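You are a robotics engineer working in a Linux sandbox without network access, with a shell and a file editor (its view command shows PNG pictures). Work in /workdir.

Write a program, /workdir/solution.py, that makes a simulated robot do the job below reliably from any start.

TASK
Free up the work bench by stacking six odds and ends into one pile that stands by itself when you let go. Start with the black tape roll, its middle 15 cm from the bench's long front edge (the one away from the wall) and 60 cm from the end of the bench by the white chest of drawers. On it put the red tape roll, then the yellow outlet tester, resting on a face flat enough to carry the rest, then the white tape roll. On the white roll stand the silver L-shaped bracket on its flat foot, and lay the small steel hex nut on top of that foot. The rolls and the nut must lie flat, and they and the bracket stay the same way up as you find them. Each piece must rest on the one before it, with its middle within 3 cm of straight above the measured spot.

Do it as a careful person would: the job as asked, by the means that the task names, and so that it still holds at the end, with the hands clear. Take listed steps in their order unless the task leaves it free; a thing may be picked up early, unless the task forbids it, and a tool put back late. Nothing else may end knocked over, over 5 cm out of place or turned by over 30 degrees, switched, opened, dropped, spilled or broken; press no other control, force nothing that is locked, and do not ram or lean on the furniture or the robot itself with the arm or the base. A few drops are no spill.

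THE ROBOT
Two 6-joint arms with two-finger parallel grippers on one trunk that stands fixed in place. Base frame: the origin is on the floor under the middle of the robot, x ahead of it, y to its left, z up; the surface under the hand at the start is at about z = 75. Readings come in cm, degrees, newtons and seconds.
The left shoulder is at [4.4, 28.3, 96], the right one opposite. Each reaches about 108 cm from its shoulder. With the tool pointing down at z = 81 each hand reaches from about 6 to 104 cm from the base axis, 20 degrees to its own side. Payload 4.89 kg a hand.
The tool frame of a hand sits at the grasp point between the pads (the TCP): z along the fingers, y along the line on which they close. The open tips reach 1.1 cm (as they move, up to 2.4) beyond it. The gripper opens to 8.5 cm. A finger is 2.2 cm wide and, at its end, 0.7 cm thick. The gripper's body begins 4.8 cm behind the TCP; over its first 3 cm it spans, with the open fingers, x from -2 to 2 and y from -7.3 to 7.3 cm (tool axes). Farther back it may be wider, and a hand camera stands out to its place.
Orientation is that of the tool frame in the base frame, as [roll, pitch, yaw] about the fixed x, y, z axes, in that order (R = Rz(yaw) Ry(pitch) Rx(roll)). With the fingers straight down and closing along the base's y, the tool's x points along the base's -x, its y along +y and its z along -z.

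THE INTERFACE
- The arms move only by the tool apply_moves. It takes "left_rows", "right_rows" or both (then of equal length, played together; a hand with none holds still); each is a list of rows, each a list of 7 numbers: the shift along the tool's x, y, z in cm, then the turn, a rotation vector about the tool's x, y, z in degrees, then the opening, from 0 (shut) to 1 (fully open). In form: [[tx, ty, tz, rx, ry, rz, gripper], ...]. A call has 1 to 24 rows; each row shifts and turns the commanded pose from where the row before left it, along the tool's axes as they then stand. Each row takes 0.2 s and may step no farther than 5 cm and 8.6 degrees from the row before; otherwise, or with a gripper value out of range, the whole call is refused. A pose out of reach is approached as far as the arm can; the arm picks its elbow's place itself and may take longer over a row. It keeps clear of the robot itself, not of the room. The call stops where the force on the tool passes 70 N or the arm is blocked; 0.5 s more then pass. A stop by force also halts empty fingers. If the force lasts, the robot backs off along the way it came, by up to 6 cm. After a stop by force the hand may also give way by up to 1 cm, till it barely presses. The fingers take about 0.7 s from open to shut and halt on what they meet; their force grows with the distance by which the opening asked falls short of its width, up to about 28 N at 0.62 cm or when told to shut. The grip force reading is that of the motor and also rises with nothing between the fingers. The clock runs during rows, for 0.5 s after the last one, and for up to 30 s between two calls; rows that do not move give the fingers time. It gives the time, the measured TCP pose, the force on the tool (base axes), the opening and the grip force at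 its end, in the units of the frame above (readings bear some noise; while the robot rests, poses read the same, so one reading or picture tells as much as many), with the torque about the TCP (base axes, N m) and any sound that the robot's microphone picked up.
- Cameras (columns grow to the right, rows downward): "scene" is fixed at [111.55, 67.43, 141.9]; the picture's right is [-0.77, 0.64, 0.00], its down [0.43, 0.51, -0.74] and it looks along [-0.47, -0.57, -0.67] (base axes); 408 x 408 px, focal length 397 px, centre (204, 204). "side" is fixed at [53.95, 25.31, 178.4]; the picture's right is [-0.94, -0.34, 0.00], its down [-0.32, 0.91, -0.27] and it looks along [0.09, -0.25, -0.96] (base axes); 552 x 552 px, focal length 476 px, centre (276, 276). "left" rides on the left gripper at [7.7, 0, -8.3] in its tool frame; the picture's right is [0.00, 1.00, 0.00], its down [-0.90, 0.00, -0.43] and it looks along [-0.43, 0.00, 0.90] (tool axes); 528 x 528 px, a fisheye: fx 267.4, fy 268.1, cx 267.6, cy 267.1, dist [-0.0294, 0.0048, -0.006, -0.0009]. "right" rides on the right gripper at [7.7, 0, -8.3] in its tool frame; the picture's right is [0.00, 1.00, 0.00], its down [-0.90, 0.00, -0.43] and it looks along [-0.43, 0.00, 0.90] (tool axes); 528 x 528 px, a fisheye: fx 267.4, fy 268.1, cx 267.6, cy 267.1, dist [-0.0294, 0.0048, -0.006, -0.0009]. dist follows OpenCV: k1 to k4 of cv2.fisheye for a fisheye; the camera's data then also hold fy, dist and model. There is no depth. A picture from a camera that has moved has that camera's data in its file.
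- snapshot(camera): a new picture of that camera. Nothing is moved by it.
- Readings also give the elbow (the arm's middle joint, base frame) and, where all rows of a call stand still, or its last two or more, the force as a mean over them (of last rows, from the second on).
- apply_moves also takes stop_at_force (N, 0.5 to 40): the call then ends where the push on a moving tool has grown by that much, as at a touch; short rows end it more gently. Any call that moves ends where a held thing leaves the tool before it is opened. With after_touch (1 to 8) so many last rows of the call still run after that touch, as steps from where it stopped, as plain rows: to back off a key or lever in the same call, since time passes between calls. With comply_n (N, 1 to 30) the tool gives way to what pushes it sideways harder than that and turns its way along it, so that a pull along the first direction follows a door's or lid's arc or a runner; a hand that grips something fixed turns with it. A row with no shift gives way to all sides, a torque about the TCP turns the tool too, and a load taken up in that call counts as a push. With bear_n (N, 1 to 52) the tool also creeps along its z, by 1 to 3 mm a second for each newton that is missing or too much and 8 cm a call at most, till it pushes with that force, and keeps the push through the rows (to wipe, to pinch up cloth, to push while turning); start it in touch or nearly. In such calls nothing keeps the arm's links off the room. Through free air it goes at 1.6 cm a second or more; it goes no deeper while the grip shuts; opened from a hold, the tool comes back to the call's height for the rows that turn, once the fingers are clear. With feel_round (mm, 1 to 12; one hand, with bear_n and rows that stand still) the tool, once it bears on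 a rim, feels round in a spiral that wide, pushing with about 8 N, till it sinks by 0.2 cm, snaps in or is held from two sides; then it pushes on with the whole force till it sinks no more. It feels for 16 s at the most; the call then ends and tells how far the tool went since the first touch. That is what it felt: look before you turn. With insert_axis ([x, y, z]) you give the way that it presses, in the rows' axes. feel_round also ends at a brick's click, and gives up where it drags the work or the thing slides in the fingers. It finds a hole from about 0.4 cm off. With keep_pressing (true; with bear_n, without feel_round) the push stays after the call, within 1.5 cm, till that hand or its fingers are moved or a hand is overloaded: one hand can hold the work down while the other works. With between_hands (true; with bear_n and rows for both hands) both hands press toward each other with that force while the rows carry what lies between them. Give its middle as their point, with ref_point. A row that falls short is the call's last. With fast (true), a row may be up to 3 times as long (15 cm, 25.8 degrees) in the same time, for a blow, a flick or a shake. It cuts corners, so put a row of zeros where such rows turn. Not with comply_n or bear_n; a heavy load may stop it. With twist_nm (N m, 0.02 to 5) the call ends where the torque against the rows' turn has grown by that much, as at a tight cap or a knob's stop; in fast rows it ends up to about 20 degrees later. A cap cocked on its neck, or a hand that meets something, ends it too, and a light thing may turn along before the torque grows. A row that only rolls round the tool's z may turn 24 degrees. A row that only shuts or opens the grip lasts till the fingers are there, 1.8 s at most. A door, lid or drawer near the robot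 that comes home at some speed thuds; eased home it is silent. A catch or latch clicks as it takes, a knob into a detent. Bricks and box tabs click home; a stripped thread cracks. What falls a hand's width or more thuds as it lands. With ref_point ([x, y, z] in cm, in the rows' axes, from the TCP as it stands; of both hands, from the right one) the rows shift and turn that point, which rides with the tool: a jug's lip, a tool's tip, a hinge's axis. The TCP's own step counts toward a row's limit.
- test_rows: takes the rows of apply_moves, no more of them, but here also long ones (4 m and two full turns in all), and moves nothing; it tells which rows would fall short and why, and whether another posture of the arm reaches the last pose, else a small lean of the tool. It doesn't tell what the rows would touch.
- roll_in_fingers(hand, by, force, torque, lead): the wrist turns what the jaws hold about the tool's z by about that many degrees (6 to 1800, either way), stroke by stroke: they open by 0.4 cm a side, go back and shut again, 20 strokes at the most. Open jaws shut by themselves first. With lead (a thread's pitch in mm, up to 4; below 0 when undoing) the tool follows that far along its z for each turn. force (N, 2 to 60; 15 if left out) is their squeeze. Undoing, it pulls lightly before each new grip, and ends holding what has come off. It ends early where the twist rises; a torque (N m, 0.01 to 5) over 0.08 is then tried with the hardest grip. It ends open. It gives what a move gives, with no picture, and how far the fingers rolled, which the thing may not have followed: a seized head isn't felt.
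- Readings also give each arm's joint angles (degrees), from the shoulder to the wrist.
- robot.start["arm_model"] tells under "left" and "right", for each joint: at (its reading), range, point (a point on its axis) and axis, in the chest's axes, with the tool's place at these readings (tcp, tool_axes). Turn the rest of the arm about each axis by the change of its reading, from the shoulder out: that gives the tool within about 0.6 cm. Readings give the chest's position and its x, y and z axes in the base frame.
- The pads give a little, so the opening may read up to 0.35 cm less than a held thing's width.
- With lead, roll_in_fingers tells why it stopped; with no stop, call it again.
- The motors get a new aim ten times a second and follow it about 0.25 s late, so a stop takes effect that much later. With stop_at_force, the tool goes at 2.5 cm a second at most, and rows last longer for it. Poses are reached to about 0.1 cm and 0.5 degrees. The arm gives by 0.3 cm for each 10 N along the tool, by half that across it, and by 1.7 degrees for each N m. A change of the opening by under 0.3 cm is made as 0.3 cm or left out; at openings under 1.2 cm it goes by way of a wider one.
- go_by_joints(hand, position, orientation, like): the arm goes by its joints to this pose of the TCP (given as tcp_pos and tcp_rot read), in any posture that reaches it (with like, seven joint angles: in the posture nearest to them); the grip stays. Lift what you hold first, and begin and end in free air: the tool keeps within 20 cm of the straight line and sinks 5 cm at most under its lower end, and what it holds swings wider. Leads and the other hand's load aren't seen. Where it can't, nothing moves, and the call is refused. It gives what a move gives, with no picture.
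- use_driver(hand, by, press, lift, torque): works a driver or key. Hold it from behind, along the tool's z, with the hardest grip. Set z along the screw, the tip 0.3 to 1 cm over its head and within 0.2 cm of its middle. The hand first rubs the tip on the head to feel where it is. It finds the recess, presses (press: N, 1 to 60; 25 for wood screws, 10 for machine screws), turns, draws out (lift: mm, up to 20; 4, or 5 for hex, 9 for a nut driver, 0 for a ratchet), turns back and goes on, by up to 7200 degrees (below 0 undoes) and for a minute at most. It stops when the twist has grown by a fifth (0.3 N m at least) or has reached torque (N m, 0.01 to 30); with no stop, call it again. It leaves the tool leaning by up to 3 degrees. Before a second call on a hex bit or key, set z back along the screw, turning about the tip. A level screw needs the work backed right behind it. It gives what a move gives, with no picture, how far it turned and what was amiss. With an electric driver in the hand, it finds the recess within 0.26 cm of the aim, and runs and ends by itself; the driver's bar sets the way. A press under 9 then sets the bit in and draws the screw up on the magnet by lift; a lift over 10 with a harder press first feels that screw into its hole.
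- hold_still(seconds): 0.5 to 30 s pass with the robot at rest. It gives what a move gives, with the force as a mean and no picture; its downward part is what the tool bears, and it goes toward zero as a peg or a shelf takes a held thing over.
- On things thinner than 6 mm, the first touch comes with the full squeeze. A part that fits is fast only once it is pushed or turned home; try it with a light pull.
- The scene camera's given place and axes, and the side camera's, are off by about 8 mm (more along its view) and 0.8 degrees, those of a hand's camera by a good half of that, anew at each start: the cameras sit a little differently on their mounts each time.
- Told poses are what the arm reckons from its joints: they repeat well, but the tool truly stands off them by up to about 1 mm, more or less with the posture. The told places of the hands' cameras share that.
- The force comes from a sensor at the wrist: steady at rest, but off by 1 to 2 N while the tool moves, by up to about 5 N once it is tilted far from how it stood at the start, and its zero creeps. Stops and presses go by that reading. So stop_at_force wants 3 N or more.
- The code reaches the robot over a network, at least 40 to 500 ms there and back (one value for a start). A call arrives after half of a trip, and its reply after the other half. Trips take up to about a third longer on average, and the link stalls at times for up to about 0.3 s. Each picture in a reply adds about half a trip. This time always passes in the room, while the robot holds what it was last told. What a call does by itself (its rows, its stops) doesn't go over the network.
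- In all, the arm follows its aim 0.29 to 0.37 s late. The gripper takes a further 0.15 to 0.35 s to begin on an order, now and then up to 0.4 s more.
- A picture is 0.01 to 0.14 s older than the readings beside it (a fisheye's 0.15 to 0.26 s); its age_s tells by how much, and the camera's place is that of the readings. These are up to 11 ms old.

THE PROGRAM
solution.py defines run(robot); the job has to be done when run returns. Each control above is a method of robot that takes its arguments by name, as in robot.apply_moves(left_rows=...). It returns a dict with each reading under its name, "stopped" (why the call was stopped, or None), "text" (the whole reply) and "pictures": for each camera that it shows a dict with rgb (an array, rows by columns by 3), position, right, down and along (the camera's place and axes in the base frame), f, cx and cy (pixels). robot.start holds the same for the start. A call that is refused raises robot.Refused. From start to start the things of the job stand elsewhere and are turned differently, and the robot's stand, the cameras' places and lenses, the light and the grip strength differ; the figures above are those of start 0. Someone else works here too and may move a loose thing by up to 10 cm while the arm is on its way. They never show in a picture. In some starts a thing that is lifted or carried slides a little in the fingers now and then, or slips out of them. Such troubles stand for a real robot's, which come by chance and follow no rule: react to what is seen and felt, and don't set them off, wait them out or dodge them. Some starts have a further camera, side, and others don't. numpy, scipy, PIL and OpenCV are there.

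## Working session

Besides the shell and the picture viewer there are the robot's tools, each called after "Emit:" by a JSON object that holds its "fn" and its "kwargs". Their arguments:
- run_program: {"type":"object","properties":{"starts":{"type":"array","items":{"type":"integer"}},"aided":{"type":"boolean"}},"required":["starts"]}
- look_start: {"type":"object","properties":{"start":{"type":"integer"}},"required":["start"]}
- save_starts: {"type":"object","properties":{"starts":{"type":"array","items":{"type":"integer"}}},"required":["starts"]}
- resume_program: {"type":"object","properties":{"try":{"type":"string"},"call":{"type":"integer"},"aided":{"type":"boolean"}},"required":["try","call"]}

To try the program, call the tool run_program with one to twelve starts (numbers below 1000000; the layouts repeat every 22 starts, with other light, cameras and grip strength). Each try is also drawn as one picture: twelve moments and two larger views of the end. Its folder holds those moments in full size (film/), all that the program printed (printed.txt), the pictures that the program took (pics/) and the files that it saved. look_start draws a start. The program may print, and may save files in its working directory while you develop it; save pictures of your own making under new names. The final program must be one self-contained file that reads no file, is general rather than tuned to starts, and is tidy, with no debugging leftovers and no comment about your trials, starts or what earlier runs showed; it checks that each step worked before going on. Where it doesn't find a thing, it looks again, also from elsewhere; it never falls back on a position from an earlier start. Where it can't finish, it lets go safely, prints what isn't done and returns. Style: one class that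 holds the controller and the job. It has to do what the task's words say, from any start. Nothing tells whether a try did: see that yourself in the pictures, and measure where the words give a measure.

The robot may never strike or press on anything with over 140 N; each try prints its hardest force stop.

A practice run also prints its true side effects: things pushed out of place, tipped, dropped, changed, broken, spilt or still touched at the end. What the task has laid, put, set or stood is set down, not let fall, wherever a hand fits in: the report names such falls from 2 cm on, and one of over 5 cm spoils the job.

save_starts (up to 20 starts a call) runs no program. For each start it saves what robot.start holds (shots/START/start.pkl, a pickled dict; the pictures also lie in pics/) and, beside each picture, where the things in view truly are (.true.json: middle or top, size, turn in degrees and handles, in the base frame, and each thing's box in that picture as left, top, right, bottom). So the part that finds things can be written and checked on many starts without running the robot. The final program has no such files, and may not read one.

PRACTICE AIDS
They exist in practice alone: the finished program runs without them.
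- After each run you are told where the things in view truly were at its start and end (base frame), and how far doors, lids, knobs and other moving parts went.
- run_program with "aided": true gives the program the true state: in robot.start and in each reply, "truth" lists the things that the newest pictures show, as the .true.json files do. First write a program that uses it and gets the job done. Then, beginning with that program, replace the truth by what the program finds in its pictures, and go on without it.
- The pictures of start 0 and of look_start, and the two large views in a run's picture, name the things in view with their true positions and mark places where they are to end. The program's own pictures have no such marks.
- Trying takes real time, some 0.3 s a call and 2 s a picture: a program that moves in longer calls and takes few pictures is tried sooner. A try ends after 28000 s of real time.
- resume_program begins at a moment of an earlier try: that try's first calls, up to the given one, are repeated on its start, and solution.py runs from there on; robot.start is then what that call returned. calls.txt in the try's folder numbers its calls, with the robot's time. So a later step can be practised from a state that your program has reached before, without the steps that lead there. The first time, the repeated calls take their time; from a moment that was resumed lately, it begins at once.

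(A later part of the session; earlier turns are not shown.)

Emit:
{"fn": "run_program", "kwargs": {"starts": [1,3,4,5,9,11,6,15], "aided": true}}

```text
start 1: the program ran to its end; ended at 375 s after 181 calls; force stops 0; side effects: none; picture: runs/012_start1/film.png
truly, at the start (base frame, cm): insulating tape middle [52.8, -13.6, 75.9], turned -51.0 degrees; bench top top [106.1, 12.7, 75.0], turned -135.0 degrees; insulating tape middle [56.3, -2.8, 75.9], turned -12.0 degrees; outlet tester middle [67.1, -10.5, 76.3], turned -135.0 degrees; insulating tape middle [44.3, -8.9, 75.9], turned 92.0 degrees; angle bracket middle [90.9, 29.0, 78.0], turned -150.0 degrees; nut middle [74.6, 25.7, 75.4], turned 46.0 degrees; plug-in lampholder middle [70.4, -27.2, 80.3], turned -135.0 degrees; reset button middle [66.9, -29.3, 79.2], slid to -0.0 (shut 0.0, open 0.3); test button middle [68.3, -30.7, 79.2], slid to -0.0 (shut 0.0, open 0.3); power block switch middle [63.5, -34.0, 79.4], turned to -12.0 degrees (shut -12.0, open 12.0); dimmer knob middle [58.5, -39.1, 79.7], turned to 135.0 degrees (shut -135.0, open 135.0); voltage pen middle [80.3, -30.8, 75.9], turned 54.0 degrees; battery cap middle [84.7, -24.8, 75.9], turned 54.0 degrees; pliers middle [51.9, -37.6, 75.8], turned 43.0 degrees; cross screwdriver middle [65.1, -47.4, 76.5], turned -129.0 degrees
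truly, at the end (base frame, cm): insulating tape middle [73.4, 8.6, 75.9], turned -52.0 degrees; bench top top [106.1, 12.7, 75.0], turned -135.0 degrees; insulating tape middle [73.6, 8.4, 77.8], turned -13.0 degrees; outlet tester middle [72.9, 8.7, 80.1], turned -90.0 degrees; insulating tape middle [73.5, 8.6, 82.4], turned 92.0 degrees; angle bracket middle [72.5, 8.8, 86.4], turned -180.0 degrees; nut middle [72.6, 8.9, 84.0], turned 61.0 degrees; dimmer knob middle [58.5, -39.1, 79.7], turned to 135.0 degrees (shut -135.0, open 135.0); pliers middle [51.9, -37.6, 75.8], turned 43.0 degrees; power block switch middle [63.5, -34.0, 79.4], turned to -12.0 degrees (shut -12.0, open 12.0); cross screwdriver middle [65.1, -47.4, 76.5], turned -129.0 degrees; reset button middle [66.9, -29.3, 79.2], slid to -0.0 (shut 0.0, open 0.3); test button middle [68.3, -30.7, 79.2], slid to -0.0 (shut 0.0, open 0.3); sponge middle [44.6, -68.6, 81.6]; plug-in lampholder middle [70.4, -27.2, 80.3], turned -135.0 degrees; glass cleaner trigger middle [62.9, -80.4, 102.5], turned to -0.0 degrees (shut 0.0, open 20.0)
truly, parts that move: reset button slides from 0 (shut) to 3 (open) mm: -0 at the start, -0 to -0 on the way, -0 at the end; test button slides from 0 (shut) to 3 (open) mm: -0 at the start, -0 to -0 on the way, -0 at the end; power block switch turns from -12 (shut) to 12 (open) degrees: -12 at the start, -12 to -12 on the way, -12 at the end; dimmer knob turns from -135 (shut) to 135 (open) degrees: 135 at the start, 135 to 135 on the way, 135 at the end; voltage pen button slides from 0 (shut) to 2 (open) mm: -0 at the start, -0 to -0 on the way, -0 at the end; fourth lampholder turns from -2 (shut) to 2 (open) degrees: 0 at the start, 0 to 0 on the way, 0 at the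 end; glass cleaner trigger turns from 0 (shut) to 20 (open) degrees: -0 at the start, -0 to -0 on the way, -0 at the end
FAULT ('drop', 'white roll', 0.9)
The white roll has slipped out of the fingers.
The white roll lies off the middle of the pile and is set down again.
All six pieces are stacked.

start 3: the program ran to its end; ended at 1464 s after 663 calls; force stops 0; side effects: angle bracket tipped; picture: runs/012_start3/film.png
truly, at the start (base frame, cm): insulating tape middle [65.7, -28.2, 75.9], turned 57.0 degrees; bench top top [109.6, 9.2, 75.0], turned -135.0 degrees; insulating tape middle [62.3, -2.9, 75.9], turned 15.0 degrees; outlet tester middle [70.7, -14.1, 76.3], turned -135.0 degrees; insulating tape middle [52.3, -12.6, 75.9], turned 62.0 degrees; angle bracket middle [98.9, 17.2, 78.0], turned 142.0 degrees; nut middle [95.0, 23.0, 75.4], turned -47.0 degrees; plug-in lampholder middle [73.9, -30.8, 80.3], turned -135.0 degrees; power block switch middle [67.1, -37.6, 79.4], turned to -12.0 degrees (shut -12.0, open 12.0); test button middle [71.8, -34.2, 79.2], slid to -0.0 (shut 0.0, open 0.3); reset button middle [70.4, -32.8, 79.2], slid to -0.0 (shut 0.0, open 0.3); dimmer knob middle [62.0, -42.6, 79.7], turned to 135.0 degrees (shut -135.0, open 135.0); cross screwdriver middle [68.6, -50.9, 76.5], turned -129.0 degrees; voltage pen middle [83.8, -34.3, 75.9], turned 54.0 degrees; pliers middle [55.4, -41.2, 75.8], turned 43.0 degrees; chrome cover plate middle [86.3, -48.1, 76.0], turned -135.0 degrees
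truly, at the end (base frame, cm): insulating tape middle [77.0, 4.9, 75.9], turned 50.0 degrees; bench top top [109.6, 9.2, 75.0], turned -135.0 degrees; insulating tape middle [77.0, 4.8, 77.8], turned 15.0 degrees; outlet tester middle [76.2, 4.9, 80.1], turned -90.0 degrees; insulating tape middle [76.9, 4.7, 82.4], turned 61.0 degrees; angle bracket middle [65.0, 8.5, 77.0], turned -154.0 degrees; nut middle [95.0, 23.0, 75.4], turned -47.0 degrees; dimmer knob middle [62.0, -42.6, 79.7], turned to 135.0 degrees (shut -135.0, open 135.0); pliers middle [55.4, -41.2, 75.8], turned 43.0 degrees; power block switch middle [67.1, -37.6, 79.4], turned to -12.0 degrees (shut -12.0, open 12.0); reset button middle [70.4, -32.8, 79.2], slid to -0.0 (shut 0.0, open 0.3); test button middle [71.8, -34.2, 79.2], slid to -0.0 (shut 0.0, open 0.3); cross screwdriver middle [68.6, -50.9, 76.5], turned -129.0 degrees; plug-in lampholder middle [73.9, -30.8, 80.3], turned -135.0 degrees; sponge middle [48.1, -72.1, 81.6]
truly, parts that move: power block switch turns from -12 (shut) to 12 (open) degrees: -12 at the start, -12 to -12 on the way, -12 at the end; test button slides from 0 (shut) to 3 (open) mm: -0 at the start, -0 to -0 on the way, -0 at the end; reset button slides from 0 (shut) to 3 (open) mm: -0 at the start, -0 to -0 on the way, -0 at the end; dimmer knob turns from -135 (shut) to 135 (open) degrees: 135 at the start, 135 to 135 on the way, 135 at the end; voltage pen button slides from 0 (shut) to 2 (open) mm: -0 at the start, -0 to -0 on the way, -0 at the end; fourth lampholder turns from -2 (shut) to 2 (open) degrees: 0 at the start, 0 to 0 on the way, 0 at the end; third lampholder turns from -2 (shut) to 2 (open) degrees: 0 at the start, 0 to 0 on the way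, 0 at the end
FAULT ('drop', 'bracket', 9)
The black roll could not be taken where it was last seen.
The bracket has slipped out of the fingers.
Not stacked: black roll, red roll, tester, white roll, bracket, nut (the black roll was not found).

start 4: the program ran to its end; ended at 840 s after 471 calls; force stops 0; side effects: none; picture: runs/012_start4/film.png
truly, at the start (base frame, cm): insulating tape middle [54.7, -25.7, 75.9], turned -42.0 degrees; bench top top [106.1, 5.7, 75.0], turned -135.0 degrees; insulating tape middle [55.2, -8.0, 75.9], turned 21.0 degrees; outlet tester middle [67.1, -17.6, 76.3], turned -135.0 degrees; insulating tape middle [50.3, -17.5, 75.9], turned 51.0 degrees; angle bracket middle [94.6, 10.2, 78.0], turned 174.0 degrees; nut middle [85.5, 25.8, 75.4], turned -51.0 degrees; plug-in lampholder middle [70.4, -34.3, 80.3], turned -135.0 degrees; reset button middle [66.9, -36.3, 79.2], slid to -0.0 (shut 0.0, open 0.3); power block switch middle [63.5, -41.1, 79.4], turned to -12.0 degrees (shut -12.0, open 12.0); test button middle [68.3, -37.7, 79.2], slid to -0.0 (shut 0.0, open 0.3); dimmer knob middle [58.5, -46.2, 79.7], turned to 135.0 degrees (shut -135.0, open 135.0); pliers middle [51.9, -44.7, 75.8], turned 43.0 degrees; voltage pen middle [80.3, -37.8, 75.9], turned 54.0 degrees; cross screwdriver middle [65.1, -54.4, 76.5], turned -129.0 degrees; battery cap middle [84.7, -31.9, 75.9], turned 54.0 degrees
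truly, at the end (base frame, cm): insulating tape middle [73.6, 1.5, 75.9], turned -27.0 degrees; bench top top [106.1, 5.7, 75.0], turned -135.0 degrees; insulating tape middle [73.5, 2.3, 77.8], turned 16.0 degrees; outlet tester middle [72.6, 2.6, 80.1], turned 81.0 degrees; insulating tape middle [50.3, -17.5, 75.9], turned 51.0 degrees; angle bracket middle [94.6, 10.2, 78.0], turned 174.0 degrees; nut middle [85.5, 25.8, 75.4], turned -51.0 degrees; dimmer knob middle [58.5, -46.2, 79.7], turned to 135.0 degrees (shut -135.0, open 135.0); pliers middle [51.9, -44.7, 75.8], turned 43.0 degrees; power block switch middle [63.5, -41.1, 79.4], turned to -12.0 degrees (shut -12.0, open 12.0); reset button middle [66.9, -36.3, 79.2], slid to -0.0 (shut 0.0, open 0.3); test button middle [68.3, -37.7, 79.2], slid to -0.0 (shut 0.0, open 0.3); plug-in lampholder middle [70.4, -34.3, 80.3], turned -135.0 degrees; cross screwdriver middle [65.1, -54.4, 76.5], turned -129.0 degrees; sponge middle [44.6, -75.7, 81.6]; voltage pen middle [80.3, -37.8, 75.9], turned 54.0 degrees
truly, parts that move: reset button slides from 0 (shut) to 3 (open) mm: -0 at the start, -0 to -0 on the way, -0 at the end; power block switch turns from -12 (shut) to 12 (open) degrees: -12 at the start, -12 to -12 on the way, -12 at the end; test button slides from 0 (shut) to 3 (open) mm: -0 at the start, -0 to -0 on the way, -0 at the end; dimmer knob turns from -135 (shut) to 135 (open) degrees: 135 at the start, 135 to 135 on the way, 135 at the end; voltage pen button slides from 0 (shut) to 2 (open) mm: -0 at the start, -0 to -0 on the way, -0 at the end; fourth lampholder turns from -2 (shut) to 2 (open) degrees: 0 at the start, 0 to 0 on the way, 0 at the end; third lampholder turns from -2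 (shut) to 2 (open) degrees: 0 at the start, 0 to 0 on the way, 0 at the end; second lampholder turns from -2 (shut) to 2 (open) degrees: 0 at the start, 0 to 0 on the way, 0 at the end
FAULT ('drop', 'tester', 4)
The tester has slipped out of the fingers.
The tester could not be taken where it was last seen.
Not stacked: black roll, red roll, tester, white roll, bracket, nut (the black roll was not found).

start 5: the program ran to its end; ended at 409 s after 202 calls; force stops 0; side effects: none; picture: runs/012_start5/film.png
truly, at the start (base frame, cm): insulating tape middle [55.4, -19.6, 75.9], turned -144.0 degrees; bench top top [109.6, 9.2, 75.0], turned -135.0 degrees; insulating tape middle [58.1, -4.2, 75.9], turned 13.0 degrees; outlet tester middle [70.7, -14.1, 76.3], turned -135.0 degrees; insulating tape middle [45.3, -12.7, 75.9], turned 18.0 degrees; angle bracket middle [87.8, 8.9, 78.0], turned -71.0 degrees; nut middle [90.5, 28.6, 75.4], turned 18.0 degrees; reset button middle [70.4, -32.8, 79.2], slid to -0.0 (shut 0.0, open 0.3); plug-in lampholder middle [73.9, -30.8, 80.3], turned -135.0 degrees; power block switch middle [67.1, -37.6, 79.4], turned to -12.0 degrees (shut -12.0, open 12.0); test button middle [71.8, -34.2, 79.2], slid to -0.0 (shut 0.0, open 0.3); dimmer knob middle [62.0, -42.6, 79.7], turned to 135.0 degrees (shut -135.0, open 135.0); pliers middle [55.4, -41.2, 75.8], turned 43.0 degrees; voltage pen middle [83.8, -34.3, 75.9], turned 54.0 degrees; cross screwdriver middle [68.6, -50.9, 76.5], turned -129.0 degrees; battery cap middle [88.2, -28.4, 75.9], turned 54.0 degrees
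truly, at the end (base frame, cm): insulating tape middle [77.1, 4.9, 75.9], turned -145.0 degrees; bench top top [109.6, 9.2, 75.0], turned -135.0 degrees; insulating tape middle [77.3, 4.9, 77.8], turned 14.0 degrees; outlet tester middle [76.6, 4.9, 80.1], turned -90.0 degrees; insulating tape middle [77.3, 4.8, 82.4], turned 17.0 degrees; angle bracket middle [76.3, 5.0, 86.4], turned 180.0 degrees; nut middle [76.4, 5.0, 84.0], turned -1.0 degrees; dimmer knob middle [62.0, -42.6, 79.7], turned to 135.0 degrees (shut -135.0, open 135.0); pliers middle [55.4, -41.2, 75.8], turned 43.0 degrees; power block switch middle [67.1, -37.6, 79.4], turned to -12.0 degrees (shut -12.0, open 12.0); reset button middle [70.4, -32.8, 79.2], slid to -0.0 (shut 0.0, open 0.3); test button middle [71.8, -34.2, 79.2], slid to -0.0 (shut 0.0, open 0.3); cross screwdriver middle [68.6, -50.9, 76.5], turned -129.0 degrees; plug-in lampholder middle [73.9, -30.8, 80.3], turned -135.0 degrees; sponge middle [48.1, -72.1, 81.6]
truly, parts that move: reset button slides from 0 (shut) to 3 (open) mm: -0 at the start, -0 to -0 on the way, -0 at the end; power block switch turns from -12 (shut) to 12 (open) degrees: -12 at the start, -12 to -12 on the way, -12 at the end; test button slides from 0 (shut) to 3 (open) mm: -0 at the start, -0 to -0 on the way, -0 at the end; dimmer knob turns from -135 (shut) to 135 (open) degrees: 135 at the start, 135 to 135 on the way, 135 at the end; voltage pen button slides from 0 (shut) to 2 (open) mm: -0 at the start, -0 to -0 on the way, -0 at the end; fourth lampholder turns from -2 (shut) to 2 (open) degrees: 0 at the start, 0 to 0 on the way, 0 at the end
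FAULT ('aside', 'red roll', 0)
The red roll did not come to rest in its place and is put aside.
The tester could not be taken where it was last seen.
All six pieces are stacked.

start 9: the program ran to its end; ended at 318 s after 181 calls; force stops 0; side effects: none; picture: runs/012_start9/film.png
truly, at the start (base frame, cm): insulating tape middle [59.2, -13.4, 75.9], turned 118.0 degrees; bench top top [109.6, 16.3, 75.0], turned -135.0 degrees; insulating tape middle [54.6, 2.0, 75.9], turned 39.0 degrees; outlet tester middle [70.7, -7.0, 76.3], turned -135.0 degrees; insulating tape middle [49.5, -5.6, 75.9], turned -135.0 degrees; angle bracket middle [102.1, 29.6, 78.0], turned -167.0 degrees; nut middle [89.9, 25.9, 75.4], turned 40.0 degrees; plug-in lampholder middle [73.9, -23.7, 80.3], turned -135.0 degrees; reset button middle [70.4, -25.7, 79.2], slid to -0.0 (shut 0.0, open 0.3); power block switch middle [67.1, -30.5, 79.4], turned to -12.0 degrees (shut -12.0, open 12.0); test button middle [71.8, -27.1, 79.2], slid to -0.0 (shut 0.0, open 0.3); dimmer knob middle [62.0, -35.6, 79.7], turned to 135.0 degrees (shut -135.0, open 135.0); pliers middle [55.4, -34.1, 75.8], turned 43.0 degrees
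truly, at the end (base frame, cm): insulating tape middle [77.1, 12.0, 75.9], turned 118.0 degrees; bench top top [109.6, 16.3, 75.0], turned -135.0 degrees; insulating tape middle [77.2, 12.0, 77.8], turned 40.0 degrees; outlet tester middle [76.7, 12.0, 80.1], turned -90.0 degrees; insulating tape middle [77.4, 11.9, 82.4], turned -135.0 degrees; angle bracket middle [76.0, 12.1, 86.4], turned -180.0 degrees; nut middle [75.9, 12.0, 84.0], turned 59.0 degrees; dimmer knob middle [62.0, -35.6, 79.7], turned to 135.0 degrees (shut -135.0, open 135.0); pliers middle [55.4, -34.1, 75.8], turned 43.0 degrees; sponge middle [48.1, -65.0, 81.6]; power block switch middle [67.1, -30.5, 79.4], turned to -12.0 degrees (shut -12.0, open 12.0); cross screwdriver middle [68.6, -43.8, 76.5], turned -129.0 degrees; reset button middle [70.4, -25.7, 79.2], slid to -0.0 (shut 0.0, open 0.3); test button middle [71.8, -27.1, 79.2], slid to -0.0 (shut 0.0, open 0.3); glass cleaner trigger middle [66.5, -76.9, 102.5], turned to -0.0 degrees (shut 0.0, open 20.0); plug-in lampholder middle [73.9, -23.7, 80.3], turned -135.0 degrees
truly, parts that move: reset button slides from 0 (shut) to 3 (open) mm: -0 at the start, -0 to -0 on the way, -0 at the end; power block switch turns from -12 (shut) to 12 (open) degrees: -12 at the start, -12 to -12 on the way, -12 at the end; test button slides from 0 (shut) to 3 (open) mm: -0 at the start, -0 to -0 on the way, -0 at the end; dimmer knob turns from -135 (shut) to 135 (open) degrees: 135 at the start, 135 to 135 on the way, 135 at the end; fourth lampholder turns from -2 (shut) to 2 (open) degrees: 0 at the start, 0 to 0 on the way, 0 at the end; voltage pen button slides from 0 (shut) to 2 (open) mm: -0 at the start, -0 to -0 on the way, -0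 at the end; third lampholder turns from -2 (shut) to 2 (open) degrees: 0 at the start, 0 to 0 on the way, 0 at the end; glass cleaner trigger turns from 0 (shut) to 20 (open) degrees: -0 at the start, -0 to -0 on the way, -0 at the end
FAULT ('drop', 'bracket', 0.8)
The bracket has slipped out of the fingers.
The bracket lies off the middle of the pile and is set down again.
All six pieces are stacked.

start 11: the program ran to its end; ended at 421 s after 211 calls; force stops 0; side effects: insulating tape tipped; picture: runs/012_start11/film.png
truly, at the start (base frame, cm): insulating tape middle [55.8, -20.2, 75.9], turned -88.0 degrees; bench top top [109.6, 9.2, 75.0], turned -135.0 degrees; insulating tape middle [58.2, -1.3, 75.9], turned 24.0 degrees; outlet tester middle [70.7, -14.1, 76.3], turned -135.0 degrees; insulating tape middle [47.7, -11.0, 75.9], turned 102.0 degrees; angle bracket middle [99.3, 20.9, 78.0], turned 105.0 degrees; nut middle [91.9, 5.2, 75.4], turned 87.0 degrees; reset button middle [70.4, -32.8, 79.2], slid to -0.0 (shut 0.0, open 0.3); plug-in lampholder middle [73.9, -30.8, 80.3], turned -135.0 degrees; power block switch middle [67.1, -37.6, 79.4], turned to -12.0 degrees (shut -12.0, open 12.0); test button middle [71.8, -34.2, 79.2], slid to -0.0 (shut 0.0, open 0.3); dimmer knob middle [62.0, -42.6, 79.7], turned to 135.0 degrees (shut -135.0, open 135.0); pliers middle [55.4, -41.2, 75.8], turned 43.0 degrees; voltage pen middle [83.8, -34.3, 75.9], turned 54.0 degrees
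truly, at the end (base frame, cm): insulating tape middle [77.1, 5.0, 75.9], turned -89.0 degrees; bench top top [109.6, 9.2, 75.0], turned -135.0 degrees; insulating tape middle [77.1, 5.0, 77.8], turned 24.0 degrees; outlet tester middle [76.4, 5.0, 80.1], turned -90.0 degrees; insulating tape middle [77.0, 4.8, 82.4], turned 46.0 degrees; angle bracket middle [75.9, 5.0, 86.4], turned 179.0 degrees; nut middle [75.9, 5.0, 84.0], turned 118.0 degrees; dimmer knob middle [62.0, -42.6, 79.7], turned to 135.0 degrees (shut -135.0, open 135.0); pliers middle [55.4, -41.2, 75.8], turned 43.0 degrees; power block switch middle [67.1, -37.6, 79.4], turned to -12.0 degrees (shut -12.0, open 12.0); reset button middle [70.4, -32.8, 79.2], slid to -0.0 (shut 0.0, open 0.3); test button middle [71.8, -34.2, 79.2], slid to -0.0 (shut 0.0, open 0.3); cross screwdriver middle [68.6, -50.9, 76.5], turned -129.0 degrees; plug-in lampholder middle [73.9, -30.8, 80.3], turned -135.0 degrees; sponge middle [48.1, -72.1, 81.6]
truly, parts that move: reset button slides from 0 (shut) to 3 (open) mm: -0 at the start, -0 to -0 on the way, -0 at the end; power block switch turns from -12 (shut) to 12 (open) degrees: -12 at the start, -12 to -12 on the way, -12 at the end; test button slides from 0 (shut) to 3 (open) mm: -0 at the start, -0 to -0 on the way, -0 at the end; dimmer knob turns from -135 (shut) to 135 (open) degrees: 135 at the start, 135 to 135 on the way, 135 at the end; voltage pen button slides from 0 (shut) to 2 (open) mm: -0 at the start, -0 to -0 on the way, -0 at the end; fourth lampholder turns from -2 (shut) to 2 (open) degrees: 0 at the start, 0 to 0 on the way, 0 at the end; third lampholder turns from -2 (shut) to 2 (open) degrees: 0 at the start, 0 to 0 on the way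, 0 at the end
FAULT ('drop', 'white roll', 4)
The white roll has slipped out of the fingers.
The bracket could not be taken where it was last seen.
All six pieces are stacked.

start 6: the program ran to its end; ended at 374 s after 203 calls; force stops 0; side effects: none; picture: runs/012_start6/film.png
truly, at the start (base frame, cm): insulating tape middle [61.0, -25.3, 75.9], turned 163.0 degrees; bench top top [109.6, 9.2, 75.0], turned -135.0 degrees; insulating tape middle [57.6, -6.4, 75.9], turned 155.0 degrees; outlet tester middle [70.7, -14.1, 76.3], turned -135.0 degrees; insulating tape middle [50.9, -16.7, 75.9], turned 136.0 degrees; angle bracket middle [85.3, 13.3, 78.0], turned 75.0 degrees; nut middle [74.8, 14.2, 75.4], turned 130.0 degrees; plug-in lampholder middle [73.9, -30.7, 80.3], turned -135.0 degrees; reset button middle [70.4, -32.8, 79.2], slid to -0.0 (shut 0.0, open 0.3); test button middle [71.8, -34.2, 79.2], slid to -0.0 (shut 0.0, open 0.3); power block switch middle [67.1, -37.6, 79.4], turned to -12.0 degrees (shut -12.0, open 12.0); dimmer knob middle [62.0, -42.6, 79.7], turned to 135.0 degrees (shut -135.0, open 135.0); voltage pen button middle [83.0, -35.5, 77.0], slid to -0.0 (shut 0.0, open 0.2); voltage pen middle [83.9, -34.3, 75.9], turned 54.0 degrees; pliers middle [55.4, -41.1, 75.8], turned 43.0 degrees; cross screwdriver middle [68.6, -50.9, 76.5], turned -129.0 degrees
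truly, at the end (base frame, cm): insulating tape middle [77.0, 5.0, 75.9], turned 163.0 degrees; bench top top [109.6, 9.2, 75.0], turned -135.0 degrees; insulating tape middle [77.1, 5.0, 77.8], turned 155.0 degrees; outlet tester middle [76.3, 5.0, 80.1], turned -90.0 degrees; insulating tape middle [76.9, 4.9, 82.4], turned 136.0 degrees; angle bracket middle [75.9, 5.0, 86.4], turned 170.0 degrees; nut middle [76.0, 5.1, 84.0], turned 171.0 degrees; dimmer knob middle [62.0, -42.6, 79.7], turned to 135.0 degrees (shut -135.0, open 135.0); pliers middle [55.4, -41.1, 75.8], turned 43.0 degrees; power block switch middle [67.1, -37.6, 79.4], turned to -12.0 degrees (shut -12.0, open 12.0); reset button middle [70.4, -32.8, 79.2], slid to -0.0 (shut 0.0, open 0.3); test button middle [71.8, -34.2, 79.2], slid to -0.0 (shut 0.0, open 0.3); cross screwdriver middle [68.6, -50.9, 76.5], turned -129.0 degrees; plug-in lampholder middle [73.9, -30.7, 80.3], turned -135.0 degrees; sponge middle [48.1, -72.1, 81.6]
truly, parts that move: reset button slides from 0 (shut) to 3 (open) mm: -0 at the start, -0 to -0 on the way, -0 at the end; test button slides from 0 (shut) to 3 (open) mm: -0 at the start, -0 to -0 on the way, -0 at the end; power block switch turns from -12 (shut) to 12 (open) degrees: -12 at the start, -12 to -12 on the way, -12 at the end; dimmer knob turns from -135 (shut) to 135 (open) degrees: 135 at the start, 135 to 135 on the way, 135 at the end; voltage pen button slides from 0 (shut) to 2 (open) mm: -0 at the start, -0 to -0 on the way, -0 at the end; fourth lampholder turns from -2 (shut) to 2 (open) degrees: 0 at the start, 0 to 0 on the way, 0 at the end; third lampholder turns from -2 (shut) to 2 (open) degrees: 0 at the start, 0 to 0 on the way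, 0 at the end
FAULT ('spot', 'bracket', 0)
All six pieces are stacked.

start 15: the program ran to its end; ended at 460 s after 229 calls; force stops 0; side effects: none; picture: runs/012_start15/film.png
truly, at the start (base frame, cm): insulating tape middle [61.7, -33.8, 75.9], turned 15.0 degrees; bench top top [106.1, 5.7, 75.0], turned -135.0 degrees; insulating tape middle [54.4, -10.7, 75.9], turned -100.0 degrees; outlet tester middle [67.1, -17.6, 76.3], turned -135.0 degrees; insulating tape middle [43.9, -21.0, 75.9], turned 89.0 degrees; angle bracket middle [79.8, 17.3, 78.0], turned 27.0 degrees; nut middle [80.9, -5.5, 75.4], turned -124.0 degrees; power block switch middle [63.5, -41.1, 79.4], turned to -12.0 degrees (shut -12.0, open 12.0); reset button middle [66.9, -36.3, 79.2], slid to -0.0 (shut 0.0, open 0.3); plug-in lampholder middle [70.4, -34.3, 80.3], turned -135.0 degrees; dimmer knob middle [58.5, -46.2, 79.7], turned to 135.0 degrees (shut -135.0, open 135.0); test button middle [68.3, -37.7, 79.2], slid to -0.0 (shut 0.0, open 0.3); pliers middle [51.9, -44.7, 75.8], turned 43.0 degrees; cross screwdriver middle [65.1, -54.4, 76.5], turned -129.0 degrees; voltage pen middle [80.3, -37.8, 75.9], turned 54.0 degrees; battery cap middle [84.7, -31.9, 75.9], turned 54.0 degrees
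truly, at the end (base frame, cm): insulating tape middle [73.6, 1.4, 75.9], turned 60.0 degrees; bench top top [106.1, 5.7, 75.0], turned -135.0 degrees; insulating tape middle [73.5, 1.4, 77.8], turned -102.0 degrees; outlet tester middle [72.8, 1.5, 80.1], turned -100.0 degrees; insulating tape middle [73.4, 1.2, 82.4], turned 90.0 degrees; angle bracket middle [74.5, 1.0, 86.4], turned -10.0 degrees; nut middle [74.3, 1.0, 84.0], turned 0.0 degrees; dimmer knob middle [58.5, -46.2, 79.7], turned to 135.0 degrees (shut -135.0, open 135.0); pliers middle [51.9, -44.7, 75.8], turned 43.0 degrees; power block switch middle [63.5, -41.1, 79.4], turned to -12.0 degrees (shut -12.0, open 12.0); reset button middle [66.9, -36.3, 79.2], slid to -0.0 (shut 0.0, open 0.3); test button middle [68.3, -37.7, 79.2], slid to -0.0 (shut 0.0, open 0.3); plug-in lampholder middle [70.4, -34.3, 80.3], turned -135.0 degrees; cross screwdriver middle [65.1, -54.4, 76.5], turned -129.0 degrees; sponge middle [44.6, -75.7, 81.6]; voltage pen button middle [79.5, -39.0, 77.0], slid to -0.0 (shut 0.0, open 0.2)
truly, parts that move: power block switch turns from -12 (shut) to 12 (open) degrees: -12 at the start, -12 to -12 on the way, -12 at the end; reset button slides from 0 (shut) to 3 (open) mm: -0 at the start, -0 to -0 on the way, -0 at the end; dimmer knob turns from -135 (shut) to 135 (open) degrees: 135 at the start, 135 to 135 on the way, 135 at the end; test button slides from 0 (shut) to 3 (open) mm: -0 at the start, -0 to -0 on the way, -0 at the end; voltage pen button slides from 0 (shut) to 2 (open) mm: -0 at the start, -0 to -0 on the way, -0 at the end; fourth lampholder turns from -2 (shut) to 2 (open) degrees: 0 at the start, 0 to 0 on the way, 0 at the end; third lampholder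 turns from -2 (shut) to 2 (open) degrees: 0 at the start, 0 to 0 on the way, 0 at the end
FAULT ('drop', 'nut', 3)
The red roll could not be taken where it was last seen.
The nut has slipped out of the fingers.
All six pieces are stacked.
```

```bash
cd /workdir; ls; ls dev runs | head -120; wc -l dev/sol.py
```

```text
dev
pics
runs
shots
solution.py
start0
view
dev:
aided.py
build.sh
common.py
explore1.py
fault.py
mkfault.py
mounts.pkl
rep.sh
sol.py
sol_v1.py
sol_v2.py
sol_v3.py
stats.py
t_avg.py
t_bench.py
t_cal.py
t_cl.py
t_close.py
t_col.py
t_det.py
t_end.py
t_end2.py
t_end3.py
t_moved.py
t_nut.py
t_nut2.py
t_reach.py
t_ref.py
vis.py
vis2.py
wrap.py

runs:
003_start0
004_start0
004_start18
005_start1
005_start10
005_start11
005_start13
005_start15
005_start19
005_start2
005_start21
005_start3
005_start4
005_start7
005_start8
006_start19
006_start5
007_start100
007_start101
007_start102
007_start103
007_start104
007_start105
007_start106
007_start107
007_start108
007_start109
007_start110
007_start111
008_start112
008_start113
008_start114
008_start115
008_start116
008_start117
008_start118
008_start119
008_start120
008_start121
008_start129
008_start131
009_start200
009_start201
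009_start202
009_start203
009_start204
009_start205
009_start206
009_start207
009_start208
009_start209
009_start210
009_start211
010_start109
010_start200
011_start310
011_start314
011_start318
011_start329
012_start1
012_start11
012_start15
012_start3
012_start4
012_start5
012_start6
012_start9
1050 dev/sol.py
```

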